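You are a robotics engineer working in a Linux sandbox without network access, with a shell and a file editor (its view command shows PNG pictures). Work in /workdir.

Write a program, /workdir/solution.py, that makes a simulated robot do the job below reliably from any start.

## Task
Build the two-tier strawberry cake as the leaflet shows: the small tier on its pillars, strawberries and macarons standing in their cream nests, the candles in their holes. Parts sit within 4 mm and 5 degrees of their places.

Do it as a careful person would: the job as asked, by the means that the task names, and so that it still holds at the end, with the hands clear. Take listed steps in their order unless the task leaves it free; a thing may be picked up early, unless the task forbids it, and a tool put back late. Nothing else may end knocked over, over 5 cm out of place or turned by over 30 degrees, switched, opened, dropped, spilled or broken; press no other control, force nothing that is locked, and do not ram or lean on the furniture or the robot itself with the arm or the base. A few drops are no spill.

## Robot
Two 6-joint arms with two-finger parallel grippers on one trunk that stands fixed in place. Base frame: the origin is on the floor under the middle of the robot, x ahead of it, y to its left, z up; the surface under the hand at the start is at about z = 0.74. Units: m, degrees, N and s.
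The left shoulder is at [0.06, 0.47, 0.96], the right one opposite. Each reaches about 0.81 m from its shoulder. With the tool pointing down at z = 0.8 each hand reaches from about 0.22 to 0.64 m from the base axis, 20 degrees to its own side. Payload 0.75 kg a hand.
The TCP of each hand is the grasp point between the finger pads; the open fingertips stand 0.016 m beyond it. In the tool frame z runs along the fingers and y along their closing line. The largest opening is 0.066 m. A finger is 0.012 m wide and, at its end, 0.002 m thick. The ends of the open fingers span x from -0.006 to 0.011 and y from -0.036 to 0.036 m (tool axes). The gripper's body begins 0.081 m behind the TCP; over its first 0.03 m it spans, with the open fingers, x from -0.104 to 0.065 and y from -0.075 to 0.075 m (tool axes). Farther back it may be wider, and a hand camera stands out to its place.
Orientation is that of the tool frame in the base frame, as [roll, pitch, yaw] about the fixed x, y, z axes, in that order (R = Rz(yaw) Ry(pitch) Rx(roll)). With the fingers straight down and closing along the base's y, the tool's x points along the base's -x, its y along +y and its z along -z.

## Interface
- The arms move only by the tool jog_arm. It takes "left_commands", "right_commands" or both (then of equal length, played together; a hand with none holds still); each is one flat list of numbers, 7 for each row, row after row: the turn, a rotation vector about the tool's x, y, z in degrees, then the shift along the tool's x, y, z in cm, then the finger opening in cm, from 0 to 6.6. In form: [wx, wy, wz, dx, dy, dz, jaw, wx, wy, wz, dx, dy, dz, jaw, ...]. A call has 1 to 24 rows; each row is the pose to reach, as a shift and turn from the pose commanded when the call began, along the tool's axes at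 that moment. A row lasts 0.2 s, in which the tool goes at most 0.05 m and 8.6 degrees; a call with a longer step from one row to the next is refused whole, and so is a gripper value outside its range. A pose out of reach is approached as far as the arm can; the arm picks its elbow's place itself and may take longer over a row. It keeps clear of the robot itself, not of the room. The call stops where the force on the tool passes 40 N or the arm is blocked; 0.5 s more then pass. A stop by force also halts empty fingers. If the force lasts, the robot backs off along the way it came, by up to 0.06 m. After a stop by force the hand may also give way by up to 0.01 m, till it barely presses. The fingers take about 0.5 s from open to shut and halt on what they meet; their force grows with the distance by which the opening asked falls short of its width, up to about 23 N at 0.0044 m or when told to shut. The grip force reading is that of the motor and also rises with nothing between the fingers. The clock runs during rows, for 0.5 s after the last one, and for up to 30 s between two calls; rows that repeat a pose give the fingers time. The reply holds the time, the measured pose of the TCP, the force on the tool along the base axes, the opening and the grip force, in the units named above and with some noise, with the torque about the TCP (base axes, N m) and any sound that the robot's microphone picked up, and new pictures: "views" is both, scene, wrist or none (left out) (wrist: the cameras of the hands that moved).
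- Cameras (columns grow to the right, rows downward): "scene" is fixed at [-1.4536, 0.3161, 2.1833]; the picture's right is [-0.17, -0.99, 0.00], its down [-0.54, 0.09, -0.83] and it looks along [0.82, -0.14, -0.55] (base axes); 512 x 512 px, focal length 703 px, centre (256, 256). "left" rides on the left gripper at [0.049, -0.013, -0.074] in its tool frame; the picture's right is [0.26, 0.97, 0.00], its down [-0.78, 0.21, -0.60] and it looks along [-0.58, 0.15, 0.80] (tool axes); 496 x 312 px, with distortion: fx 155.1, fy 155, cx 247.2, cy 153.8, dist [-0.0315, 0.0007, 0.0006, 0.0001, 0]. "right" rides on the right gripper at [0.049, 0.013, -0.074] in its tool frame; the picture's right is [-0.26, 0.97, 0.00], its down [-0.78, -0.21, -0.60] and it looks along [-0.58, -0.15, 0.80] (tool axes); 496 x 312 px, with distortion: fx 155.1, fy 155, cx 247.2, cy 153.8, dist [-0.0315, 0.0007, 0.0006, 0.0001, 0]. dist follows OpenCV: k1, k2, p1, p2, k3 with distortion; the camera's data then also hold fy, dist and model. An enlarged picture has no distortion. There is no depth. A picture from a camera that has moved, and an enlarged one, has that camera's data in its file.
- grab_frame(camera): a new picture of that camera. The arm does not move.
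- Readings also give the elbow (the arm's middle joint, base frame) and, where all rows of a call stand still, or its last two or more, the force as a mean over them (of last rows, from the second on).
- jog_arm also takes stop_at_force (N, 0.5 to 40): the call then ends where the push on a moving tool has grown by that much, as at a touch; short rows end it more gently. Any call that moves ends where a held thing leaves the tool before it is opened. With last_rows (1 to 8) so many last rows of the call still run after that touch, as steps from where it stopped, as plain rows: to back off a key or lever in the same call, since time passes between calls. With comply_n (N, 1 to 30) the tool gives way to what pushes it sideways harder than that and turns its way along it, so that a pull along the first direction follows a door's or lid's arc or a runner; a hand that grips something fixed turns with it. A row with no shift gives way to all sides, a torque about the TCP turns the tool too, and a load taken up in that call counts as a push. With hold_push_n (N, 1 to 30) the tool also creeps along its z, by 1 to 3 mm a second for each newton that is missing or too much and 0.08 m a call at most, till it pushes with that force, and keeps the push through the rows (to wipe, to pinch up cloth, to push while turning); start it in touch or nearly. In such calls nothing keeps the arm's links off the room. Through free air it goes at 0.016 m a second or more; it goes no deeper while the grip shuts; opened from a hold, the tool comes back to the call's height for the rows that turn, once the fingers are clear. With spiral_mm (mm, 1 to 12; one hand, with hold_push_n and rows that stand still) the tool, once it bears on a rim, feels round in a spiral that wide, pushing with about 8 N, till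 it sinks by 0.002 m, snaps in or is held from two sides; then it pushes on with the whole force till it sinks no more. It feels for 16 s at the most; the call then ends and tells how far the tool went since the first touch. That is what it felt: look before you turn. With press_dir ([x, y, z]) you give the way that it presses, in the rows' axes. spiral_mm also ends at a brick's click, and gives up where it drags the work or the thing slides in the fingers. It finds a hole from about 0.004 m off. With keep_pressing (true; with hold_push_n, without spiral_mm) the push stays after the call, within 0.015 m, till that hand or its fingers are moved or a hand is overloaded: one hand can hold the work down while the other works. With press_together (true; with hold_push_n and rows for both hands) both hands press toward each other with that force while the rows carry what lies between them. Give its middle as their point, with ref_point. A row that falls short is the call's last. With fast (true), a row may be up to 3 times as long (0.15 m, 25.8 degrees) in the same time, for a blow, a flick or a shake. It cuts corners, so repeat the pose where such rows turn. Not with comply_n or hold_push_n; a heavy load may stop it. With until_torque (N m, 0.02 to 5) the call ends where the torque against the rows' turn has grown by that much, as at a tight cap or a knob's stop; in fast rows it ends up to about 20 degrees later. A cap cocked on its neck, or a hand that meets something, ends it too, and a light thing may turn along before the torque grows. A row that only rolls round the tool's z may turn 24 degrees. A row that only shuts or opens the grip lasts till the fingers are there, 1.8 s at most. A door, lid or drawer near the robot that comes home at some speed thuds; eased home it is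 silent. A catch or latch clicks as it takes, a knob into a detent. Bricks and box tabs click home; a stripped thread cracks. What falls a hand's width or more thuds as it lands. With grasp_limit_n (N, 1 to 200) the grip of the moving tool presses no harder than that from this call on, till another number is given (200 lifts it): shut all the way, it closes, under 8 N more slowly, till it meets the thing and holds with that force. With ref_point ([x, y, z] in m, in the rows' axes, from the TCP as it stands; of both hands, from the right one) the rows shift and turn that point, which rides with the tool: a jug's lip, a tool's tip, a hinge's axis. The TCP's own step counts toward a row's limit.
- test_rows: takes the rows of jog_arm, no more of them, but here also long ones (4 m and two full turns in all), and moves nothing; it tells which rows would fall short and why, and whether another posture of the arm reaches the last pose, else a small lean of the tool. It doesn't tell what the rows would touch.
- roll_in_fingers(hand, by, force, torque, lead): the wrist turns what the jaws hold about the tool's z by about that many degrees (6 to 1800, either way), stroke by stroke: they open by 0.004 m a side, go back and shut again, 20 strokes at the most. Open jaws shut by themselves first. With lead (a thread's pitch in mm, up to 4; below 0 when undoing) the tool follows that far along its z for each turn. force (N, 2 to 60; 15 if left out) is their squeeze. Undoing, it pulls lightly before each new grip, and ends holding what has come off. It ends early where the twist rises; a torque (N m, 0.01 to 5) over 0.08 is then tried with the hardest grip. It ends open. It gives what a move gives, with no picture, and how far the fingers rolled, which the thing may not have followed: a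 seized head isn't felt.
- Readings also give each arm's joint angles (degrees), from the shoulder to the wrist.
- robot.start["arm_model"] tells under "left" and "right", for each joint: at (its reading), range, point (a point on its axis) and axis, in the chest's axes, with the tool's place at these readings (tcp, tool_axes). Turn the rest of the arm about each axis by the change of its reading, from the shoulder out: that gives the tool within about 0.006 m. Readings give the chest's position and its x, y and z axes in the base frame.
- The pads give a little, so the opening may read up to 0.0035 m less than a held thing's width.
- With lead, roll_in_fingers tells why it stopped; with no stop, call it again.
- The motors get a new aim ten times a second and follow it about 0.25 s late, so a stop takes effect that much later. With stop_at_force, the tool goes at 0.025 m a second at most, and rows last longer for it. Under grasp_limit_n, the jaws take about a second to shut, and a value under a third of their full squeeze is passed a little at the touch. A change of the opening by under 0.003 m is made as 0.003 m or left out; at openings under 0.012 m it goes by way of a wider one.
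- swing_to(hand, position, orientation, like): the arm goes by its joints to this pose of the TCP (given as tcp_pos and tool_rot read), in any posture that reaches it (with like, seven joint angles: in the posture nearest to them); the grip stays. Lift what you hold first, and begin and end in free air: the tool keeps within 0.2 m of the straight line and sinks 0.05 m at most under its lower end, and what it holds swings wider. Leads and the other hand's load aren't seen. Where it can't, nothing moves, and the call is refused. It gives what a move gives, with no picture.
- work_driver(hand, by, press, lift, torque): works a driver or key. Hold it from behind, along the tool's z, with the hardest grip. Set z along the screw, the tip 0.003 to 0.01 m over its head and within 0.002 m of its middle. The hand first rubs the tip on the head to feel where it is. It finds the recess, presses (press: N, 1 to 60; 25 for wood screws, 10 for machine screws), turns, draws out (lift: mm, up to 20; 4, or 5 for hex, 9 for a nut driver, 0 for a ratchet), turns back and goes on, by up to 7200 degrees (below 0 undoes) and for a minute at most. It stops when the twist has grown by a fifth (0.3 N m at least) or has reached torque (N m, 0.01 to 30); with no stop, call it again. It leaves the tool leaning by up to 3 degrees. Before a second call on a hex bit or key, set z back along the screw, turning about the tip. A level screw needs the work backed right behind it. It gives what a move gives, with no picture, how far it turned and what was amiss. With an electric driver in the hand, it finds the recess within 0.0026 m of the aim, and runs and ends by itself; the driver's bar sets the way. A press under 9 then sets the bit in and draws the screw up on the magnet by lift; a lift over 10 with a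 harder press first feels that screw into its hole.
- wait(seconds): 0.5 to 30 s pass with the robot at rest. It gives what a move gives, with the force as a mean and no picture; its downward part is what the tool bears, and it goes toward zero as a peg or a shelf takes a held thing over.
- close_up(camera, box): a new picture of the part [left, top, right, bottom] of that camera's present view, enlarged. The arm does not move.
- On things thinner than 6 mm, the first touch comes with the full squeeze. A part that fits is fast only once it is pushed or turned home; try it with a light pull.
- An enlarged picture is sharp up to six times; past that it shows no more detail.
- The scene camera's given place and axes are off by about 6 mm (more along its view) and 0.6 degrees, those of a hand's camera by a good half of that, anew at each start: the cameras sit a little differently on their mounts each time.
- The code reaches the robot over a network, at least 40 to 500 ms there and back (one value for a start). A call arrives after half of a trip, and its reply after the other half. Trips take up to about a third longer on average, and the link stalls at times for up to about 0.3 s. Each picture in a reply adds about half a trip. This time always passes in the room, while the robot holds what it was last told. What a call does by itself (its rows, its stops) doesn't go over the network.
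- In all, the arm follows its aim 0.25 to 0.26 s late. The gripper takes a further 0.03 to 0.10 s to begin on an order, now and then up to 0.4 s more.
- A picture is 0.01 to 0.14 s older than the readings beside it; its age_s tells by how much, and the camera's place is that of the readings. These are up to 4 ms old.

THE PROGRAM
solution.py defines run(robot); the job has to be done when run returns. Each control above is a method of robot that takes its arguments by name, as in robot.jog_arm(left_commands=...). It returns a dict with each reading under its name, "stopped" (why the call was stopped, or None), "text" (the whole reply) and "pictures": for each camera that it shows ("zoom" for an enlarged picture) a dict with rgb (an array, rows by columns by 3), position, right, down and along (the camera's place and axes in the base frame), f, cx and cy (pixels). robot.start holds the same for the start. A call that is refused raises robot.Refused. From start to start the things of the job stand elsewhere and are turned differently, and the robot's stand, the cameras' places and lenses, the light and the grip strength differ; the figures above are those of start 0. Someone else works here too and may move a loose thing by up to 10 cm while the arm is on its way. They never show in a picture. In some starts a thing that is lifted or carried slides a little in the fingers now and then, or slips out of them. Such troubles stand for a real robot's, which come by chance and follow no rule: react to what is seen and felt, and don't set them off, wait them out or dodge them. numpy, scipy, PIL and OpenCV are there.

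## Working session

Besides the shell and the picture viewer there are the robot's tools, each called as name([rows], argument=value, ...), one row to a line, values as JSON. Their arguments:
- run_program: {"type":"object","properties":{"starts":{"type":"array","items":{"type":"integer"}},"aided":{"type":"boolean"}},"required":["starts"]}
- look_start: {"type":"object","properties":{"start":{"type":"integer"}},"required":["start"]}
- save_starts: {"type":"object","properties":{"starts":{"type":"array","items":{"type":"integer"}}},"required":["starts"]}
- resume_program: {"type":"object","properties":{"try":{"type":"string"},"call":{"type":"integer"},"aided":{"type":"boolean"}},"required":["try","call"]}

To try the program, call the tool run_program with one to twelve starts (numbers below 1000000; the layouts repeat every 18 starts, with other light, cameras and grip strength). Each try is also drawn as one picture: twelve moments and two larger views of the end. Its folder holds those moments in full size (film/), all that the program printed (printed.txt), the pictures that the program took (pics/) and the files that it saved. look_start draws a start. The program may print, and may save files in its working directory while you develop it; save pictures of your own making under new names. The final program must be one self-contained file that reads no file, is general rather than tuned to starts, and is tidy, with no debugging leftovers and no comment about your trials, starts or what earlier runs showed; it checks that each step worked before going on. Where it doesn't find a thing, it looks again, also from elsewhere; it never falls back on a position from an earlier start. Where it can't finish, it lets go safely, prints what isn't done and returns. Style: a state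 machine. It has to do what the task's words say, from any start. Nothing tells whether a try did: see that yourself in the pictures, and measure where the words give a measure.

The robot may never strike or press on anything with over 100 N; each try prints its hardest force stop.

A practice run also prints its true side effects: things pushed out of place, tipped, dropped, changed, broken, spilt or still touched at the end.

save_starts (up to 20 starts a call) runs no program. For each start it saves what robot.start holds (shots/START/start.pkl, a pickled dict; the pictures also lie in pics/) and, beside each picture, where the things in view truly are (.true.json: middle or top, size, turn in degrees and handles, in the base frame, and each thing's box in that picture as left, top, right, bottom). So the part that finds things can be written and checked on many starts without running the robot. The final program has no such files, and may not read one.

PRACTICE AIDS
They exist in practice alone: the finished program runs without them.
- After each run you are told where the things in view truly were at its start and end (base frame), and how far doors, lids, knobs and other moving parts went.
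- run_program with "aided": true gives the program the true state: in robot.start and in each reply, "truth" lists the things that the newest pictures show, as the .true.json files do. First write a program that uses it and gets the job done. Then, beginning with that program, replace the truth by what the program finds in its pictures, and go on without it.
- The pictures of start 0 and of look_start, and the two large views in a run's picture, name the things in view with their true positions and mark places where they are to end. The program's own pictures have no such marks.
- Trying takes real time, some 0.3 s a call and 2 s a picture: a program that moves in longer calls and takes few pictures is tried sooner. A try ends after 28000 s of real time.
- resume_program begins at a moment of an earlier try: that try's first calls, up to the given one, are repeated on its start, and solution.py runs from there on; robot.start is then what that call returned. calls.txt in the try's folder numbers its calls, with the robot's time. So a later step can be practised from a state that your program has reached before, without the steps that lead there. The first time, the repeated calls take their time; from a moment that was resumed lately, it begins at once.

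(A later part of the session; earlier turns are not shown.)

```bash
cd /workdir; cat src/20_arm.py; cat src/30_vision.py
```

```text
# ---------------------------------------------------------------------------
# The arms: kinematics, and motion that makes up for sag and joint friction
# ---------------------------------------------------------------------------

UPPER_ARM = np.array([0.0595, 0, 0.3])
FOREARM = 0.3
WRIST_TO_TCP = 0.1998
JOINT_LOW = np.array([-120, -70, 25, -165, 9, -167.0])
JOINT_HIGH = np.array([120, 68.5, 160, 165, 120, 167.0])
PARK = np.array([0, -35, 110, 0, 85, 0.0])
OPEN = 0.066
SAG = np.array([0, 0.18, 0.22, 1.1, 0.6, 0])             # degrees per N m of weight
FRICTION = np.array([0.28, 0.66, 0.3, 0.1, 0.1, 0.1])   # half the dead band, degrees
RUN_UP = np.array([0.6, 1.1, 0.6, 0.4, 0.6, 0.4])       # a detour long enough to free every joint


class Arm:
    """One arm. Poses and joints are true ones: the readings plus calibrated offsets."""

    def __init__(self, robot, name):
        self.robot, self.name = robot, name
        self.side = 1 if name == 'left' else -1
        self.shoulder = np.array([0.06, 0.47 * self.side, 0.96])
        self.offsets = np.zeros(6)
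        self.load = 0.0                         # kg that hang at the TCP
        self.held = self.grip = None            # the thing in the fingers and its pose in the tool frame
        self.take(robot.start)
        self.stated_mount = invert(self.read_pose) @ camera_pose(robot.start['pictures'][name])
        self.mount = self.stated_mount
        self.lens = robot.start['pictures'][name]
        self.white = np.full(3, 190.0)          # how this camera sees white
        self.jaw = self.width
        self.bias = np.zeros(6)                 # what the model of the sag misses
        self.forget_aim()

    # Kinematics

    def links(self, q):
        """The frames of the six joints and of the tool."""
        q, s = np.asarray(q, float), self.side
        steps = [shift(self.shoulder) @ turn(2, -s * q[..., 0]), turn(1, q[..., 1]),
                 shift(UPPER_ARM) @ turn(1, q[..., 2]), shift(FOREARM * Z) @ turn(2, -s * q[..., 3]),
                 turn(1, q[..., 4]), turn(2, -s * q[..., 5]), shift(WRIST_TO_TCP * Z)]
        frames = steps[:1]
        for step in steps[1:]:
            frames.append(frames[-1] @ step)
        return frames

    def forward(self, q):
        return self.links(q)[-1]

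    def solve(self, T):
        """Joint angles for tool poses; nan where the arm is too short."""
        s, upper = self.side, norm(UPPER_ARM)
        wrist = place_of(T) - WRIST_TO_TCP * axis_of(T) - self.shoulder
        cosine = (norm(wrist) ** 2 - upper ** 2 - FOREARM ** 2) / (2 * upper * FOREARM)
        bend = np.arccos(np.where(np.abs(cosine) <= 1, cosine, np.nan))
        kink = np.arctan2(UPPER_ARM[0], UPPER_ARM[2])
        lean = (np.arctan2(norm(wrist[..., :2]), wrist[..., 2]) - kink
                - np.arctan2(FOREARM * np.sin(bend), upper + FOREARM * np.cos(bend)))
        M = invert(turn(2, heading(wrist)) @ turn(1, np.degrees(lean + bend + kink))) @ T
        return np.degrees(np.stack([
            -s * np.arctan2(wrist[..., 1], wrist[..., 0]), lean, bend + kink,
            -s * np.arctan2(M[..., 1, 2], M[..., 0, 2]), np.arccos(np.clip(M[..., 2, 2], -1, 1)),
            -s * np.arctan2(M[..., 2, 1], -M[..., 2, 0])], -1))

    def within_limits(self, q, slack=0.0):
        read = q - self.offsets
        return np.all((read > JOINT_LOW - slack) & (read < JOINT_HIGH + slack), -1)

    def weight_torques(self, q):
        frames = self.links(q)
        masses = [(1, 0.8, 0.65 * UPPER_ARM), (2, 0.32, 0.105 * Z), (3, 0.41, -0.06 * Z), (4, 0.12, 0.045 * Z),
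                  (5, 0.55, [-0.01, 0, 0.11]), (6, self.load, 0 * Z)]
        torques = np.zeros(np.shape(q))
        for j in range(1, 6):
            axis = frames[j][..., :3, 1] if j in (1, 2, 4) else -self.side * axis_of(frames[j])
            for link, mass, at in masses:
                if link >= j:
                    lever = place_of(frames[link] @ shift(at)) - place_of(frames[j])
                    torques[..., j] += np.sum(np.cross(lever, -9.81 * mass * Z) * axis, -1)
        return torques

    @property
    def q(self):
        return self.read_q + self.offsets

    @property
    def tool(self):
        return self.forward(self.q)

    # Talking to the robot

    def take(self, reply):
        """Keep a reply's readings. The joint angles come rounded; the tool's place refines them."""
        turned = Rotation.from_euler('xyz', reply[self.name + '_tool_rot'], degrees=True)
        self.read_pose = pose(turned.as_matrix(), reply[self.name + '_tcp_pos'])
        self.width = reply[self.name + '_gripper_width']
        self.read_q = np.delete(np.array(reply[self.name + '_joint angles'], float), 2)
        self.refine(self.read_pose, turn_weight=1)

    def refine(self, tool, turn_weight):
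        weights = np.repeat([1.0, turn_weight], 3)
        here = invert(self.forward(self.read_q))
        slopes = as_nudge(here @ self.forward(self.read_q + 0.01 * np.eye(6))).T / 0.01 * weights[:, None]
        miss = as_nudge(here @ tool) * weights
        self.read_q = self.read_q + np.linalg.solve(slopes.T @ slopes + np.eye(6), slopes.T @ miss)

    def lead(self, read_q):
        """How far the aims must lead the joints to hold them there without the help of friction."""
        return self.bias - SAG * self.weight_torques(read_q)

    def resting_aim(self):
        """The aim with which the arm neither pushes nor pulls."""
        return self.read_q + self.lead(self.read_q)

    def forget_aim(self):
        """The robot has set its own aim (at the start or at a stop): take it to be where the arm is."""
        self.aim = self.resting_aim()
        self.aim_known = False
        self.sense = np.zeros(6)                # which way each joint was last pulled against its friction

    def renew_aim(self):
        """In free air: give the robot an absolute aim, since rows only count from the last one."""
        aim = self.resting_aim()
        T = self.forward(aim)
        angles = Rotation.from_matrix(T[:3, :3]).as_euler('xyz', degrees=True)
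        try:
            self.take(self.robot.swing_to(hand=self.name, position=place_of(T).tolist(),
                                          orientation=angles.tolist(), like=np.insert(aim, 2, 0).tolist()))
        except self.robot.Refused:
            return
        self.aim, self.aim_known = aim, True

    def aims_along(self, path):
        """Aims for a path of true joint angles; they lead each joint by its friction band while it moves."""
        path = np.vstack([path, path[-1]]) - self.offsets
        speed = np.diff(path[:-1], axis=0)
        direction = np.clip(30 * speed / np.maximum(np.abs(speed).max(0), 1e-9), -1, 1)
        direction = np.vstack([direction[:1] / 2, direction, direction[-1:]]) * (np.abs(speed).sum(0) > 0.12)
        self.sense = direction[-1]
        return path + self.lead(path) + FRICTION * direction

    def joints_along(self, tools):
        path = self.solve(tools)
        if not self.within_limits(path, slack=3.5).all() or np.abs(np.diff(path, axis=0)).max() > 25:
            raise Trouble(f'the {self.name} arm cannot follow that line')
        return path

    def follow(self, path, **options):
        follow({self: path}, **options)

    def swing(self, goal):
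        """Move straight in joint space."""
        way = self.forward(np.linspace(self.q, goal, 21))
        steps = as_nudge(invert(way[:-1]) @ way[1:])
        rows = max(norm(steps[:, :3]).max() * 20 / 45, norm(steps[:, 3:]).max() * 20 / 11,
                   np.abs(goal - self.q).max() / 11)
        self.follow(self.q + np.outer(ease(np.linspace(0, 1, int(rows) + 5)), goal - self.q), learn=0.1, fast=True)

    def glide(self, goal, speed=0.04):
        """Move the tool along a straight line."""
        self.follow(self.joints_along(blend(self.tool, goal, soft_shares(self.tool, goal, speed))))

    def miss(self, goal, point=np.zeros(3)):
        return (apply(goal, [point]) - apply(self.tool, [point]))[0]

    def is_primed(self, onward):
        """Whether the joints would take the tool straight on, with none of them left behind by its friction."""
        step = self.solve(shift(0.02 * onward) @ self.tool) - self.q
        lag = np.clip(step, -FRICTION * (1 + self.sense), FRICTION * (1 - self.sense))
        return norm(self.miss(self.forward(self.q + lag))) < 1.2 * MM

    def settle(self, goal, onward=-Z, point=np.zeros(3), within=0.7 * MM):
        """Come to a pose again and again, every joint the way it will go on, till a point of the tool is in line."""
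        q = self.solve(goal)
        ahead = self.solve(shift(10 * MM * onward) @ goal) - q
        run_up = np.where(ahead > 0, -RUN_UP, RUN_UP)
        run_up -= ahead * max(place_of(self.forward(q + run_up) - goal) @ onward, 0) / (10 * MM)
        for learn in (0.8, 0.6, 0.5, 0.4, 0.3, 0.3):
            if norm(np.cross(self.miss(goal, point), onward)) < within and self.is_primed(onward):
                return
            self.follow(np.vstack([np.linspace(self.q, q + run_up, 4),
                                   q + np.outer(np.linspace(1, 0, 9)[1:] ** 1.6, run_up)]), learn=learn)
            within += 0.05 * MM

    def advance(self, step):
        """Shift the aim and nothing else; returns how far the tool fell short of that step."""
        before = self.tool
        shares = ease(np.linspace(0, 1, int(np.sqrt(3 * norm(step) / MM)) + 2))
        path = self.solve(shift(np.outer(np.append(shares[1:], 1), step)) @ before) - self.q
        if not self.within_limits(path + self.q, slack=4).all():
            raise Trouble(f'the {self.name} arm is at the end of its reach')
        sag = self.lead(self.read_q + path) - self.lead(self.read_q)
        send({self: self.aim + path + sag})
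        return norm(step) - (place_of(self.tool) - place_of(before)) @ unit(step)

    def set_jaw(self, opening, force=None):
        self.jaw = opening
        send({self: [self.aim] * 3}, **({} if force is None else {'grasp_limit_n': force}))

    def look(self, box=(0, 0, 496, 312)):
        """An enlarged picture, with the true pose of the camera."""
        picture = self.robot.close_up(camera=self.name, box=[int(b) for b in box])['pictures']['zoom']
        self.refine(camera_pose(picture) @ invert(self.stated_mount), turn_weight=10)
        return View(picture, self)

    def look_at(self, target, radius):
        """A picture that just holds a ball of that radius."""
        camera, lens = self.tool @ self.mount, self.lens
        seen = apply(invert(camera) @ frame_along(target - place_of(camera), target), radius * circle(12))
        flat = seen[:, :2] / np.maximum(seen[:, 2:], 0.02)
        flat /= 1 - lens.get('dist', [0])[0] * np.sum(flat ** 2, 1, keepdims=True)
        pixels, frame = flat * lens['f'] + [lens['cx'], lens['cy']], np.array(lens['rgb'].shape[1::-1])
        size = frame * np.clip((np.ptp(pixels, axis=0) / frame).max(), 1 / 6, 1)
        corner = np.clip((pixels.min(0) + pixels.max(0) - size) / 2, 0, frame - size)
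        return self.look([*corner, *(corner + size)])


def soft_shares(start, goal, speed):
    """How far along a straight move each row is, with a soft start and end."""
    step = as_nudge(invert(start) @ goal)
    rows = max(norm(step[:3]) * MM / speed / 0.2, norm(step[3:]) / 3, np.sqrt(3 * norm(step[:3])))
    return ease(np.linspace(0, 1, int(rows) + 3))


def send(aims, **options):
    """Play each arm's joint aims as rows, together; raises Trouble where the robot ends the call early."""
    arms, aims = list(aims), list(np.stack(list(aims.values()), 1))
    robot, aim, stride = arms[0].robot, np.array([arm.aim for arm in arms]), 3 if options.get('fast') else 1

    def tools(joints):
        return np.array([arm.forward(q) for arm, q in zip(arms, joints)])

    while aims:
        rows, begin = [], tools(aim)
        while aims and len(rows) < 24:
            steps = as_nudge(invert(tools(aim)) @ tools(aims[0]))
            size = max(norm(steps[:, :3]).max() / 47, norm(steps[:, 3:]).max() / 8.2) / stride
            aim = aims.pop(0) if size <= 1 else aim + (aims[0] - aim) / np.ceil(size + 0.1)
            row = as_nudge(invert(begin) @ tools(aim))
            rows.append(np.column_stack([row[:, 3:], row[:, :3] / 10, [min(arm.jaw * 100, 6.6) for arm in arms]]))
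        commands = {arm.name + '_commands': own.ravel().tolist() for arm, own in zip(arms, np.swapaxes(rows, 0, 1))}
        try:
            reply = robot.jog_arm(**commands, **options)
            fault = reply['stopped'] or ('out of reach' in reply['text'] and 'out of reach')
        except robot.Refused as refusal:
            reply, fault = None, f'refused ({refusal})'
        for arm, own in zip(arms, aim):
            arm.aim = own
            if reply:
                arm.take(reply)
            if fault:
                arm.forget_aim()
        if fault:
            raise Trouble(f'a move ended early: {fault}')


def follow(paths, learn=0.25, **options):
    """Move arms through true joint angles, beginning at the present ones. The last miss refines their models."""
    send({arm: arm.aims_along(path) for arm, path in paths.items()}, **options)
    for arm, path in paths.items():
        arm.bias += learn * (np.abs(arm.sense) > 0.3) * np.clip(path[-1] - arm.q, -0.8, 0.8)


def camera_pose(picture):
    u, _, v = np.linalg.svd(np.stack([picture['right'], picture['down'], picture['along']], 1))
    return pose(u @ v, picture['position'])
# ---------------------------------------------------------------------------
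# Pictures, colours, and fitting known shapes to the edges in pictures
# ---------------------------------------------------------------------------

STEP = np.array([1, 2, 3, 3, 2, 0, -2, -3, -3, -2, -1]) / 11     # filters along a line, in half pixels
BESIDE = np.array([1, 0, 1, 0, 1] + [0] * 10)
SURE, CERTAIN = 0.68, 0.88      # the share of its outline that a fit finds in the pictures


def ramp(x, low, high):
    return np.clip((x - low) / (high - low), 0, 1)


class Tones:
    """Colours (1 = the white of the cream) and how much they look like each material, from 0 to 1."""

    def __init__(self, rgb):
        total = rgb.sum(-1) + 0.05
        self.red, self.blue = (rgb[..., 0] - rgb[..., 1]) / total, (rgb[..., 2] - rgb[..., 1]) / total
        self.light = total / 3

    def icing(self):
        return ramp(self.red + self.blue, 0, 0.13) * ramp(self.red, 0.32, 0.2) * ramp(self.light, 0.2, 0.4)

    def cream(self):
        return ramp(self.red + self.blue, 0.13, 0) * ramp(self.light, 0.2, 0.4)

    def hole(self):
        return ramp(self.light, 1.1, 0.2)

    def berry(self):
        green = self.light * (1 - self.red - self.blue)
        return ramp(self.red + self.blue / 2, 0.08, 0.22) * ramp(green, 0.75, 0.45) * ramp(self.light, 0.04, 0.12)

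    def macaron(self):
        return ramp(-self.red - self.blue / 3, -0.01, 0.09) * ramp(self.blue, -0.3, -0.22) * ramp(self.light, 0.1, 0.25)

    def white(self):
        return ramp(np.hypot(self.red, self.blue), 0.09, 0.02) * ramp(self.light, 0.3, 0.55)

    def wood(self):
        return (ramp(np.abs(self.red + 0.8 * self.blue), 0.05, 0.02) * ramp(np.abs(self.blue + 0.085), 0.07, 0.045)
                * ramp(self.light, 0.17, 0.27))

    def candle(self):
        return ramp(self.blue - self.red, 0.03, 0.17) * ramp(self.light, 0.3, 0.5)


class View:
    """A picture without distortion, the true pose of its camera, and the part that nothing hides."""

    def __init__(self, picture, arm, opening=None):
        self.arm, self.read_q = arm, arm.read_q
        self.camera = arm.tool @ arm.mount
        self.f, self.centre = picture['f'], np.array([picture['cx'], picture['cy']])
        self.rgb = cv2.GaussianBlur(picture['rgb'].astype(np.float32), (0, 0), 0.7) / arm.white.astype(np.float32)
        self.clear = np.zeros(self.rgb.shape[:2], np.uint8)
        self.clear[2:-2, 2:-2] = 1
        for finger in finger_points(opening or arm.width):
            self.hide(apply(arm.tool, finger))

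    def project(self, points, camera=None):
        """Pixels of points [..., 3], and their depths."""
        camera = self.camera if camera is None else camera
        seen = (points - place_of(camera)) @ camera[:3, :3]
        depth = seen[..., 2]
        return self.centre + self.f * seen[..., :2] / np.maximum(depth, 1e-4)[..., None], depth

    def cover(self, points, margin=2):
        """The pixels that the hull of some points covers."""
        mask = np.zeros_like(self.clear)
        pixels, depth = self.project(points)
        if np.sum(depth > 0.004) > 2:
            hull = cv2.convexHull(np.clip(pixels[depth > 0.004], -2e4, 2e4).astype(np.int32))
            cv2.fillConvexPoly(mask, hull, 1)
            cv2.polylines(mask, [hull], True, 1, int(2 * margin) + 1)
        return mask > 0

    def hide(self, points, margin=1.2 * MM):
        distance = max(np.median(norm(points - place_of(self.camera))), 0.09)
        self.clear = self.clear * ~self.cover(points, 2 + margin * self.f / distance)

    def sample(self, image, pixels):
        flat = np.clip(np.nan_to_num(pixels.reshape(-1, 2)) - 0.5, -9, 9999).astype(np.float32)
        grid = np.pad(flat, ((0, -len(flat) % 512 + 512), (0, 0))).reshape(-1, 512, 2)
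        values = cv2.remap(image, grid, None, cv2.INTER_LINEAR).reshape((-1,) + image.shape[2:])
        return values[:len(flat)].reshape(pixels.shape[:-1] + image.shape[2:])

    def read(self, material, points):
        """How much the points look like a material, and which of them are in plain view."""
        return self.read_image(material(Tones(self.rgb)), points)

    def read_image(self, image, points):
        pixels, depth = self.project(points)
        return self.sample(np.float32(image), pixels), (self.sample(self.clear, pixels) > 0) & (depth > 0.02)

    def shows(self, points):
        return self.read_image(self.clear, points)[1]


def vote(views, material, points, least=2):
    """How much the points look like a material, as a mean over the views that show them."""
    total, count = np.zeros((2,) + points.shape[:-1], np.float32)
    for view in views:
        likeness, shown = view.read(material, points)
        total += likeness * shown
        count += shown
    return total / np.maximum(count, least)


def edge_equations(view, shape, frame, local, reach, floor):
    """Seek a shape's outline within reach of where its pose, local to a frame, puts it.

    Returns, for each edge found, its offset in mm and how a nudge of the frame changes that offset,
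    and the number of outline points in plain view.
    """
    T = frame @ local
    camera = invert(T) @ view.camera
    points, normals, kinds = shape.outline(place_of(camera))
    pixels, depth = view.project(points, camera)
    shown = (depth > 0.02) & (view.sample(view.clear, pixels) > 0) & (apply(T, points)[:, 2] > floor)
    points, normals, kinds, pixels, depth = (a[shown] for a in (points, normals, kinds, pixels, depth))
    if len(points) < 6:
        return np.zeros(0), np.zeros((0, 6)), len(points)
    slant = (normals @ camera[:3, :3])[:, :2]
    gain = view.f * MM / depth / norm(slant)                    # pixels for a mm along the normal
    span = int(np.clip(reach * np.median(gain), 2, 70))
    steps = np.arange(-span - 3, span + 3.01, 0.5)
    line = pixels[:, None] + steps[:, None] * unit(slant)[:, None]
    colours = view.sample(view.rgb, line)
    profile = np.choose(kinds[:, None], [material(Tones(colours)) for material in shape.materials])
    if shape.shaded:
        inside, outside = (ndimage.correlate1d(profile, side / 3) for side in (BESIDE, BESIDE[::-1]))
        drop = norm(ndimage.correlate1d(colours, STEP, axis=1)) / (colours.mean(-1) + 0.35)
        strength = np.sqrt(np.minimum(drop, 0.6)) * (0.15 + inside) * (1.15 - 0.85 * outside) * (drop > 0.07) / 1.1
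    else:
        strength = drop = ndimage.correlate1d(profile, STEP)
    strength = strength * (drop == ndimage.maximum_filter1d(drop, 3)) * (np.abs(steps) <= span)
    strength *= ndimage.minimum_filter1d(view.sample(view.clear, line), 7)
    peaks = strength * (1 - 0.4 * np.abs(steps) / span)
    best = np.clip(np.argmax(peaks, 1), 1, len(steps) - 2)
    before, peak, after = (drop[np.arange(len(best)), best + k] for k in (-1, 0, 1))
    found = strength[np.arange(len(best)), best] > (0.1 if shape.shaded else 0.2)
    offsets = (steps[best] + 0.25 * (before - after) / np.minimum(before - 2 * peak + after, -1e-6)) / gain
    points, normals = apply(local, points), normals @ local[:3, :3].T
    slopes = np.hstack([normals, np.cross(points, normals) / MM * np.pi / 180])
    return offsets[found], slopes[found], len(points)


class Fit:
    """The pose of a shape that best explains the edges in some views.

    freedom: how far (mm, degrees) the pose may be from the guess, along and about the axes of a frame;
    if none is given, they are the base's axes, drawn through the shape's middle.
    Each view may be off by a little by itself (slop), and may show the shape a little too thick or too thin.
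    """

    def __init__(self, shape, guess, views, freedom, reach=5.0, floor=0.0, slop=(0.6, 0.2), frame=None):
        frame = shift(apply(guess, [shape.middle])[0]) if frame is None else frame
        local = invert(frame) @ guess
        grains = [norm(place_of(view.camera) - place_of(frame)) / view.f / MM for view in views]   # mm a pixel
        stiffness = np.concatenate([freedom] + [[*np.repeat(slop, 3), 0.12 + 0.2 * grain] for grain in grains]) ** -2.0
        x = np.zeros(len(stiffness))
        own = x[6:].reshape(-1, 7)
        self.shown, self.matched = np.zeros((2, len(views)))
        for reach in np.geomspace(reach, min(reach, 0.9), 6):
            edges = [edge_equations(view, shape, frame @ nudge(off[:6]), local, reach, floor)
                     for view, off in zip(views, own)]
            step = np.zeros(len(x))
            for _ in range(4):
                H, g = np.diag(stiffness), -stiffness * x
                for k, (offsets, slopes, self.shown[k]) in enumerate(edges):
                    J = np.zeros((len(slopes), len(x)))
                    J[:, :6] = J[:, 7 * k + 6:7 * k + 12] = slopes
                    J[:, 7 * k + 12] = 1
                    left, noise = offsets - own[k, 6] - J @ step, 0.12 + 0.3 * grains[k]
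                    weights = min(1, 30 / max(len(left), 1)) / (noise ** 2 * (1 + (left / (noise + reach / 5)) ** 2))
                    H, g = H + J.T * weights @ J, g + J.T * weights @ (offsets - own[k, 6])
                    self.matched[k] = np.sum(np.abs(left) < 2.5 * noise)
                step = np.linalg.solve(H, g)
            x += step
            frame = frame @ nudge(step[:6])
        self.pose, self.moved = frame @ local, norm(x[:3]) * MM
        self.covariance = np.linalg.inv(H)[:6, :6]
        self.support = self.matched.sum() / max(self.shown.sum(), 10)
```

```bash
cd /workdir; cat src/10_geometry.py src/40_shapes.py src/50_calibration.py
```

```text
"""Builds the two-tier strawberry cake with two arms.

The hands' cameras are calibrated on the large tier and then survey the table. A state machine (Builder, at the end)
works through the leaflet: pillars, strawberries, macarons, the small tier, its strawberry, the candles. Each part is
measured before it is gripped, again in the hand over its seat, and once more in the seat.
"""
import copy
from collections import Counter
from contextlib import contextmanager
from itertools import islice, product

import cv2
import numpy as np
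from scipy import ndimage
from scipy.optimize import least_squares
from scipy.spatial.transform import Rotation

X, Y, Z = np.eye(3)
MM = 0.001


class Trouble(Exception):
    """A step did not work; the state machine decides how to go on."""


# ---------------------------------------------------------------------------
# Poses (4 x 4 matrices; metres and degrees; most helpers work on stacks)
# ---------------------------------------------------------------------------

def norm(v):
    return np.sqrt(np.einsum('...i,...i', v, v))


def unit(v):
    return v / np.maximum(norm(v), 1e-12)[..., None]


def pose(rotation=np.eye(3), position=np.zeros(3)):
    rotation, position = np.asarray(rotation, float), np.asarray(position, float)
    T = np.zeros(np.broadcast_shapes(rotation.shape[:-2], position.shape[:-1]) + (4, 4))
    T[..., :3, :3], T[..., :3, 3], T[..., 3, 3] = rotation, position, 1
    return T


def shift(position):
    return pose(position=position)


def turn(axis, degrees):
    """Turn about the x, y or z axis (axis = 0, 1, 2)."""
    angle = np.radians(degrees)
    i, j = (axis + 1) % 3, (axis + 2) % 3
    T = np.zeros(np.shape(angle) + (4, 4))
    T[..., axis, axis] = T[..., 3, 3] = 1
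    T[..., i, i] = T[..., j, j] = np.cos(angle)
    T[..., j, i], T[..., i, j] = np.sin(angle), -np.sin(angle)
    return T


def invert(T):
    back = np.swapaxes(T[..., :3, :3], -1, -2)
    return pose(back, -(back @ T[..., :3, 3:])[..., 0])


def apply(T, points):
    """Points [n, 3] carried by each of the poses T: [..., n, 3]."""
    return np.asarray(points, float) @ np.swapaxes(T[..., :3, :3], -1, -2) + T[..., None, :3, 3]


def place_of(T):
    return T[..., :3, 3]


def axis_of(T):
    return T[..., :3, 2]


def nudge(x):
    """Pose from a shift in mm and a rotation vector in degrees."""
    x = np.asarray(x, float)
    return pose(Rotation.from_rotvec(x[..., 3:], degrees=True).as_matrix(), x[..., :3] * MM)


def as_nudge(T):
    turned = Rotation.from_matrix(T[..., :3, :3]).as_rotvec(degrees=True)
    return np.concatenate([place_of(T) / MM, turned], -1)


def blend(A, B, t):
    """Poses on the straight way from A to B."""
    return A @ nudge(np.multiply.outer(t, as_nudge(invert(A) @ B)))


def frame_along(axis, position=np.zeros(3)):
    """A frame whose z is the axis and whose y is level."""
    axis = unit(np.asarray(axis, float))
    side = np.cross(Z, axis)
    side = unit(np.where(norm(side)[..., None] < 1e-6, Y, side))
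    return pose(np.stack([np.cross(side, axis), side, axis], -1), position)


def angle_between(a, b):
    return np.degrees(np.arccos(np.clip(np.sum(unit(a) * unit(b), -1), -1, 1)))


def heading(v):
    return np.degrees(np.arctan2(v[..., 1], v[..., 0]))


def circle(count, start=0.0):
    angle = np.radians(start) + np.arange(count) * 2 * np.pi / count
    return np.stack([np.cos(angle), np.sin(angle), 0 * angle], -1)


def combinations(*choices):
    return [c.ravel() for c in np.meshgrid(*choices, indexing='ij')]


def lattice(low, high, cell):
    return np.stack(np.meshgrid(*[np.arange(a, b + cell / 2, cell) for a, b in zip(low, high)], indexing='ij'), -1)


def as_spheres(points, radius=0.0):
    return np.concatenate([points, np.full(points.shape[:-1] + (1,), radius)], -1)


def ease(t):
    return t * t * (3 - 2 * t)
# ---------------------------------------------------------------------------
# The shapes of the hand and of the cake's parts (written in mm)
# ---------------------------------------------------------------------------

TABLE = 0.74
CAKE_HEIGHT, CAKE_RADIUS, BOARD_RADIUS = 0.076, 0.1089, 0.13
NEST_HEIGHT, BOARD_HEIGHT = 0.007, 0.008
HOLES = turn(2, 45 + 90 * np.arange(4)) @ shift(0.04293 * X)
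ROUND_NESTS = turn(2, 45 + 90 * np.arange(4)) @ shift(0.085 * X)
SQUARE_NESTS = turn(2, 90 * np.arange(4)) @ shift(0.088 * X)
CANDLE_HOLES = turn(2, 90 + 72 * np.arange(5)) @ shift(0.042 * X)
FINGER = np.array([  # z, x from, x to, y from, y to (from the gripping face)
    [16, -1, 9, 0, 2], [-2, -8, 12, 0, 10], [-20, -15, 16, 3, 18.5], [-35, -22, 23, 3, 23], [-50, -30, 30, 3, 23],
    [-72, -22, 22, 0, 23]]) * MM


def finger_points(opening, count=23):
    """Points along the four long edges of each finger, in the tool frame."""
    z = np.linspace(FINGER[-1, 0], FINGER[0, 0], count)
    x0, x1, y0, y1 = (np.interp(z, FINGER[::-1, 0], FINGER[::-1, k]) for k in range(1, 5))
    edges = np.vstack([np.stack([x, y + opening / 2, z], 1) for x in (x0, x1) for y in (y0, y1)])
    return edges, edges * [1, -1, 1]


def tube_outline(centres, tangents, radius, eye):
    normals = unit(np.cross(tangents, centres - eye))
    return np.vstack([centres + radius * normals, centres - radius * normals]), np.vstack([normals, -normals])


def rim_outline(centre, radius, count, eye, far_side=False):
    outward = circle(count, 3)
    points = centre + radius * outward
    normals = unit(np.cross(np.cross(Z, outward), points - eye))
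    normals *= np.sign(np.sum(normals * outward, 1))[:, None]
    keep = (np.sum((eye - points) * outward, 1) < -0.005) | (not far_side)
    return points[keep], normals[keep]


def hull_outline(body, eye):
    """Points 1.5 mm apart along the silhouette of a convex body, and the normals of the planes that touch it there."""
    middle = body.mean(0)
    seen = (body - eye) @ frame_along(middle - eye)[:3, :3]
    corners = body[cv2.convexHull(np.float32(seen[:, :2] / seen[:, 2:]), returnPoints=False)[:, 0]]
    corners = np.vstack([corners, corners[0]])
    along = np.append(0, np.cumsum(norm(np.diff(unit(corners - eye), axis=0)))) * norm(middle - eye)
    index = np.interp(np.arange(0, along[-1], 1.5 * MM), along, np.arange(len(corners)))
    first = index.astype(int)
    points = corners[first] + (index - first)[:, None] * (corners[first + 1] - corners[first])
    return points, unit(np.cross(corners[first + 1] - eye, corners[first] - eye))


def round_nest_outline(centre, eye):
    return tube_outline(centre + 3.5 * MM * Z + 17.96 * MM * circle(24), np.cross(Z, circle(24)), 3.33 * MM, eye)


def join_outlines(*groups):
    pieces = [(*piece, np.full(len(piece[0]), kind)) for kind, group in enumerate(groups) for piece in group]
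    return [np.concatenate(column) for column in zip(*pieces)]


class Solid:
    """A body turned about z, made of convex pieces. Each is a list of (radius, z) from its foot up."""
    cell, border = 0.5 * MM, 0.04
    shaded = False          # its colour fades toward its outline, so any sharp change of colour counts as an edge

    def __init__(self, *pieces, materials=()):
        self.pieces, self.materials = [np.array(piece) * MM for piece in pieces], materials
        profile = np.vstack(self.pieces)
        self.radius, self.foot, self.top = profile[:, 0].max(), profile[:, 1].min(), profile[:, 1].max()
        self.middle = (self.foot + self.top) / 2 * Z
        self.size = np.hypot(self.radius, (self.top - self.foot) / 2)
        self.corner = np.array([0, self.foot - self.border])
        r, z = np.meshgrid(np.arange(0, self.radius + self.border, self.cell),
                           np.arange(self.corner[1], self.top + self.border, self.cell), indexing='ij')
        inside = r <= self.radius_at(z)
        self.field = (ndimage.distance_transform_edt(~inside) - ndimage.distance_transform_edt(inside)) * self.cell
        self.rings = [np.vstack([r * circle(48) + z * Z for r, z in piece]) for piece in self.pieces]
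        levels = np.linspace(self.foot, self.top, int((self.top - self.foot) / 0.007) + 2)
        self.skin = np.vstack([self.radius_at(z) * circle(8) + z * Z for z in levels])

    def radius_at(self, z):
        return np.max([np.interp(z, piece[:, 1], piece[:, 0], -1, -1) for piece in self.pieces], 0)

    def distance(self, points):
        cells = (np.stack([norm(points[..., :2]), points[..., 2]], -1) - self.corner) / self.cell
        near = np.clip(np.round(cells), 0, np.array(self.field.shape) - 1).astype(int)
        return self.field[near[..., 0], near[..., 1]] + np.maximum(norm(cells - near) - 1, 0) * self.cell

    def outline(self, eye):
        """Points of the silhouette, the normals of the planes that touch it there, and their materials."""
        hulls, groups = [hull_outline(rings, eye) for rings in self.rings[:len(self.materials)]], []
        for points, normals in hulls:
            free = np.all([((points - eye) @ sides.T).max(1) > -0.05 * MM for _, sides in hulls], 0)
            groups.append([(points[free], normals[free])])
        return join_outlines(*groups)


class Block:
    def __init__(self, low, high):
        self.middle, self.half = np.add(low, high) / 2 * MM, np.subtract(high, low) / 2 * MM
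        self.size = norm(self.half)
        self.skin = self.middle + self.half * np.stack(combinations(*[(-1, 1)] * 3), 1)

    def distance(self, points):
        beyond = np.abs(points - self.middle) - self.half
        return norm(np.maximum(beyond, 0)) + np.minimum(beyond.max(-1), 0)

    def spheres(self, radius):
        """Centres and radii of spheres that stand in for the block."""
        spans = np.maximum(self.half - 0.85 * radius * MM, 0)
        lines = [np.linspace(-span, span, int(np.ceil(2 * span / (1.3 * radius * MM))) + 1) for span in spans]
        return as_spheres(self.middle + np.stack(combinations(*lines), 1), radius * MM)


class LargeTier(Solid):
    """Its origin is the middle of its top; x points at a square nest."""
    name, rim = 'large tier', BOARD_RADIUS * circle(60)

    def __init__(self):
        super().__init__([(130, -76), (130, -66)], [(117, -66), (117, -56)], [(110, -56), (110, 0)],
                         materials=(Tones.cream, Tones.hole, Tones.icing))

    def distance(self, points):
        radius, angle = norm(points[..., :2]), np.radians((heading(points) + 22.5) % 45 - 22.5)
        beside_nest = np.hypot(radius * np.cos(angle) - 0.0865, radius * np.sin(angle)) - 0.023
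        nests = np.hypot(np.maximum(beside_nest, 0), np.maximum(np.abs(points[..., 2]) - NEST_HEIGHT, 0))
        return np.minimum(super().distance(points), nests)

    def outline(self, eye):
        cream = [round_nest_outline(centre, eye) for centre in place_of(ROUND_NESTS)]
        spread = np.linspace(-0.65, 0.65, 6)[:, None]
        for nest in SQUARE_NESTS:
            for out, along in ((13.27 * X, 15.06 * Y), (15.06 * Y, 13.27 * X)):
                for sign in (1, -1):
                    centres = apply(nest, (sign * out + spread * along + 3.5 * Z) * MM)
                    cream.append(tube_outline(centres, nest[:3, :3] @ along, 3.2 * MM, eye))
        holes = [rim_outline(centre - 1.3 * MM * Z, 7.31 * MM, 24, eye) for centre in place_of(HOLES)]
        outline = join_outlines(cream, holes, [rim_outline(-0.5 * MM * Z, CAKE_RADIUS, 120, eye, far_side=True)])
        return [column[(unit(eye - outline[0])[:, 2] > 0.2) | (outline[2] == 2)] for column in outline]


class SmallTier(Solid):
    """Its origin is the middle of its top; x points at a handle and y at a candle's hole."""
    name, rack, turns = 'small tier', None, turn(2, [0])
    handles = [Block((78.5, -13.6, -50.5), (84, 13.6, -25)), Block((-84, -13.6, -50.5), (-78.5, 13.6, -25)),
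               Block((-84, -14, -51), (84, 14, -48))]

    def __init__(self):
        super().__init__([(54.5, -42), (54.5, 0)], [(67, -51), (67, -48)], [(61, -48), (61, -42)],
                         [(55, -61), (55, -51)], [(21.5, 0), (21.5, 7)],
                         materials=(Tones.icing, Tones.cream, Tones.hole, Tones.white))
        self.size = 0.09
        self.icing = np.vstack([r * circle(72) + z * Z for r, z in ((54, -0.5), (54.7, -2), (54.7, -42))]) * MM
        self.skin = np.vstack([self.skin] + [handle.skin for handle in self.handles])
        self.rim = np.vstack([self.radius * circle(32), self.handles[2].skin, 0.084 * circle(2)])

    def distance(self, points):
        return np.min([super().distance(points)] + [handle.distance(points) for handle in self.handles], 0)

    def outline(self, eye):
        points, normals = hull_outline(self.icing, eye)
        upper = np.flatnonzero(points[:, 2] > -0.036)[::3]
        icing = [(points[upper], normals[upper])]
        points, normals = rim_outline(-50 * MM * Z, 66 * MM, 70, eye)
        near = (points[:, :2] @ eye[:2] > self.radius ** 2) & (np.abs(points[:, 1]) > 0.028)
        plate = [(points[near], normals[near])]
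        if unit(eye)[2] > 0.4:
            holes = [rim_outline(centre - 1.6 * MM * Z, 3.0 * MM, 12, eye) for centre in place_of(CANDLE_HOLES)]
            return join_outlines(icing, [round_nest_outline(np.zeros(3), eye)], holes, plate)
        handles = [hull_outline(handle.skin, eye) for handle in self.handles[:2] if handle.middle @ eye > 0.01]
        return join_outlines(icing, [], [], plate + handles)


class Part(Solid):
    """A small part. At the start it may stand in a rack: home is then its origin's height and its axis' tilt."""
    shaded = True
    turns = turn(2, np.arange(0, 360, 7.5))     # the turns that leave it as it was

    def __init__(self, name, pieces, materials, count, home, tilts, rack=None, flips=False):
        super().__init__(*pieces, materials=materials)
        self.name, self.count, self.home, self.tilt = name, count, TABLE + home[0] * MM, home[1]
        self.flips = flips                      # it is the same either way up
        self.rack = rack and Solid([(rack[0], 0), (rack[0], rack[1])])
        rests = np.concatenate([turn(2, np.arange(0, 360, 60 if tilt else 360)) @ turn(1, tilt) for tilt in tilts])
        rests = rests @ shift(-self.middle)     # the ways in which it can stand or lie on the table
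        self.rests = shift(-np.outer(apply(rests, np.vstack(self.rings))[..., 2].min(1), Z)) @ rests


LARGE_TIER, SMALL_TIER = LargeTier(), SmallTier()
STRAWBERRY = Part('strawberry', [[(12.2, 1), (14.6, 5), (15.7, 9), (16, 13), (15.3, 17), (14, 21), (12.3, 25),
                                  (10.2, 29), (7.5, 33), (5, 36), (1.8, 38.3)], [(11, 0), (11, 1)]],
                  [Tones.berry], 5, home=(0, 0), tilts=(0, 115))
PILLAR = Part('pillar', [[(7, 0), (7, 104)]], [Tones.white], 4, home=(6, 0), tilts=(90,), rack=(36, 24), flips=True)
MACARON = Part('macaron', [[(3, -10), (10, -9.5), (16, -8.2), (17.7, -6), (18, -4.4), (18, 4.4), (17.7, 6), (16, 8.2),
                            (10, 9.5), (3, 10)]],
               [Tones.macaron], 4, home=(24, 90), tilts=(0,), rack=(38, 12), flips=True)
CANDLE = Part('candle', [[(3.8, 9), (3.8, 58), (1, 63)], [(7, 0), (7, 9)], [(1, -18), (2.5, -14), (2.5, 0)]],
              [Tones.candle, Tones.white, Tones.white], 5, home=(24, 0), tilts=(93,), rack=(32, 24))
ROBOT_BODY = [Block((-400, -620, 0), (175, 620, 835)), Block((-100, 380, 800), (170, 560, 1020)),
              Block((-100, -560, 800), (170, -380, 1020))]
HAND = np.vstack([Block((-25, -75, -97), (25, 75, -72)).spheres(15),
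                  Block((25, -22, -105), (65, 22, -72)).spheres(16),
                  Block((-108, -25, -135), (20, 25, -95)).spheres(24),
                  Block((-28, -28, -225), (28, 28, -130)).spheres(34)])


def finger_spheres():
    rows = []
    for z in np.array([15, 12, 9, 5, 0, -6, -13, -21, -30, -41, -53, -64]) * MM:
        x0, x1, y0, y1 = (np.interp(z, FINGER[::-1, 0], FINGER[::-1, k]) for k in range(1, 5))
        radius = (y1 - y0) / 2
        rows += [(x, side * (y0 + radius), z, radius) for x in np.linspace(x0 + radius, x1 - radius, 3)
                 for side in (1, -1)]
    return np.array(rows)


FINGERS = finger_spheres()
# ---------------------------------------------------------------------------
# Calibration: the large tier is the target that both hands' cameras measure
# ---------------------------------------------------------------------------

def cake_template(yaw, scale, cell):
    half = int(0.13 / cell)
    template = np.zeros((2 * half + 1,) * 2, np.float32)
    corners = np.array([[1, 1, 0], [1, -1, 0], [-1, -1, 0], [-1, 1, 0]]) * [0.0133, 0.0151, 0]

    def cells(frame, points):
        return np.round((apply(turn(2, yaw) @ frame, points)[..., :2] * scale / cell + half) * 16).astype(np.int32)

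    cv2.fillPoly(template, [cells(np.eye(4), 0.116 * circle(60))], -1, shift=4)
    cv2.fillPoly(template, [cells(np.eye(4), 0.107 * circle(60))], 1, shift=4)
    cv2.polylines(template, [*cells(ROUND_NESTS, 0.018 * circle(24)), *cells(SQUARE_NESTS, corners)], True, -2, 3,
                  shift=4)
    return template / np.float32(scale ** 2)


def spot_cake(view, near, span, yaws):
    """A rough pose of the large tier from one view, even by an arm that isn't calibrated yet."""
    cell, level = 0.002, TABLE + CAKE_HEIGHT
    line = np.arange(-span - 0.13, span + 0.13, cell)
    x, y = np.meshgrid(near[0] + line, near[1] + line)
    pink, shown = view.read(Tones.icing, np.stack([x, y, 0 * x + level], -1))
    pink, best = np.float32((pink - 0.5) * shown), (-np.inf,)
    for yaw, scale in zip(*combinations(yaws, (0.92, 1, 1.08))):
        template = cake_template(yaw, scale, cell)
        _, score, _, corner = cv2.minMaxLoc(cv2.matchTemplate(pink, template, cv2.TM_CCORR))
        best = max(best, (score, yaw, scale, *line[np.add(corner, len(template) // 2)]))
    _, yaw, scale, dx, dy = best
    eye = place_of(view.camera)
    return shift(eye + (np.array([near[0] + dx, near[1] + dy, level]) - eye) / scale) @ turn(2, yaw)


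def fit_cake(view, guess):
    fit = Fit(LARGE_TIER, guess, [view], freedom=(10, 10, 10, 5, 5, 5), reach=7, slop=(0.15, 0.05), frame=guess)
    return fit if fit.support > 0.45 and fit.matched.sum() > 60 else None


def balance_white(view, cake):
    """Make the cream look white to this camera."""
    rings = apply(cake @ ROUND_NESTS, 0.018 * circle(24) + 5 * MM * Z).reshape(-1, 3)
    pixels, _ = view.project(rings)
    colours = view.sample(view.rgb, pixels)[view.sample(view.clear, pixels) > 0]
    if len(colours) > 20:
        view.arm.white = view.arm.white * np.median(colours, 0)


class Calibration:
    """Finds the offsets of the joints, the cameras' true mounts and the pose of the large tier."""

    def __init__(self, arms):
        self.arms, self.sightings = arms, []

    def add(self, view, fit):
        spread = fit.covariance + np.diag([0.4, 0.4, 0.4, 0.15, 0.15, 0.15]) ** 2
        self.sightings.append((view.arm, view.read_q, invert(view.camera) @ fit.pose,
                               np.linalg.inv(np.linalg.cholesky(spread))))

    def solve(self, cake):
        """Sets the arms' offsets and mounts, and returns the cake's pose."""
        owner, read_q, seen, whiten = (np.array(column) for column in zip(*self.sightings))
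        expected = np.concatenate([[1.2, 0.3, 0.3, 3, 3, 3, 4, 4, 4, 0.4, 0.4, 0.4]] * 2 + [[200, 200, 1, 20]])

        def cake_at(x):
            return shift([*(place_of(cake)[:2] + x[24:26] * MM), TABLE + CAKE_HEIGHT + x[26] * MM]) @ turn(
                2, heading(cake[:3, 0]) + x[27])

        def misfits(x):
            cameras = np.zeros_like(seen)
            for arm, own in zip(self.arms, x[:24].reshape(2, 12)):
                cameras[owner == arm] = (arm.forward(read_q[owner == arm] + own[:6])
                                         @ shift(own[6:9] * MM) @ arm.stated_mount @ nudge([0, 0, 0, *own[9:]]))
            return (whiten @ as_nudge(invert(cameras @ seen) @ cake_at(x))[..., None])[..., 0]

        x = np.zeros(28)
        for scale in (30, 5, 2):
            x = least_squares(lambda x: np.concatenate([misfits(x).ravel(), x / expected]), x, loss='cauchy',
                              f_scale=scale, x_scale=np.minimum(expected, 3), max_nfev=25).x
        for arm, own in zip(self.arms, x[:24].reshape(2, 12)):
            arm.offsets = own[:6]
            arm.mount = shift(own[6:9] * MM) @ arm.stated_mount @ nudge([0, 0, 0, *own[9:]])
        note('cal', np.percentile(norm(misfits(x)) / np.sqrt(6), [50, 100]))
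        return cake_at(x)


def find_cake(world, arm):
    """Look from high up, at one stretch of the table after another, till the large tier shows."""
    for x, y in ((0.48, 0), (0.55, 0.1), (0.4, -0.1), (0.6, -0.15), (0.4, 0.25), (0.48, 0)):
        target = np.array([x, y, TABLE + CAKE_HEIGHT])
        world.post(arm, target, (0.3, 0.36), lambda q, side: norm(q - PARK) / 300 - side[:, 2])
        view = arm.look_at(target, 0.22)
        brightest = view.rgb.min(-1) > np.percentile(view.rgb.min(-1), 99)
        arm.white = arm.white * np.median(view.rgb[brightest], 0)
        guess = spot_cake(arm.look_at(target, 0.22), target, 0.2, np.arange(-45, 45, 5))
        view = arm.look_at(place_of(guess), 0.13)
        fit = fit_cake(view, spot_cake(view, place_of(guess), 0.03, np.arange(-45, 45, 4)))
        if fit:
            balance_white(view, fit.pose)
            return fit.pose
    raise Trouble('the large tier is nowhere to be seen')


def calibrate(world, count=10):
    """Each camera measures the large tier from postures as unlike each other as can be. Returns its pose."""
    calibration = Calibration(world.arms)
    for arm in world.arms:
        arm.renew_aim()
    for arm in world.arms:
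        world.travel(world.other(arm), PARK)
        cake, visited, seen = find_cake(world, arm), [], 0

        def likeness(q, _):
            gaps = [norm((q - old) * [1, 1.5, 1.5, 1, 1.3, 0.7]) for old in visited or [q + 1]]
            return 3 * np.maximum(np.abs(q[:, [3, 5]]) - [70, 100], 0).sum(1) - np.min(gaps, 0) + 0.2 * norm(q - arm.q)

        while seen < count:
            if len(visited) > 2 * count:
                raise Trouble(f'the {arm.name} camera could not be calibrated')
            world.post(arm, place_of(cake), (0.19, 0.33), likeness, lowest=42)
            visited.append(arm.q)
            view = arm.look_at(place_of(cake), 0.125)
            fit = fit_cake(view, spot_cake(view, place_of(cake), 0.06, heading(cake[:3, 0]) + np.arange(-8, 9, 4)))
            if fit:
                calibration.add(view, fit)
                seen += 1
                if seen in (4, count):
                    cake = calibration.solve(cake)
    return cake
```

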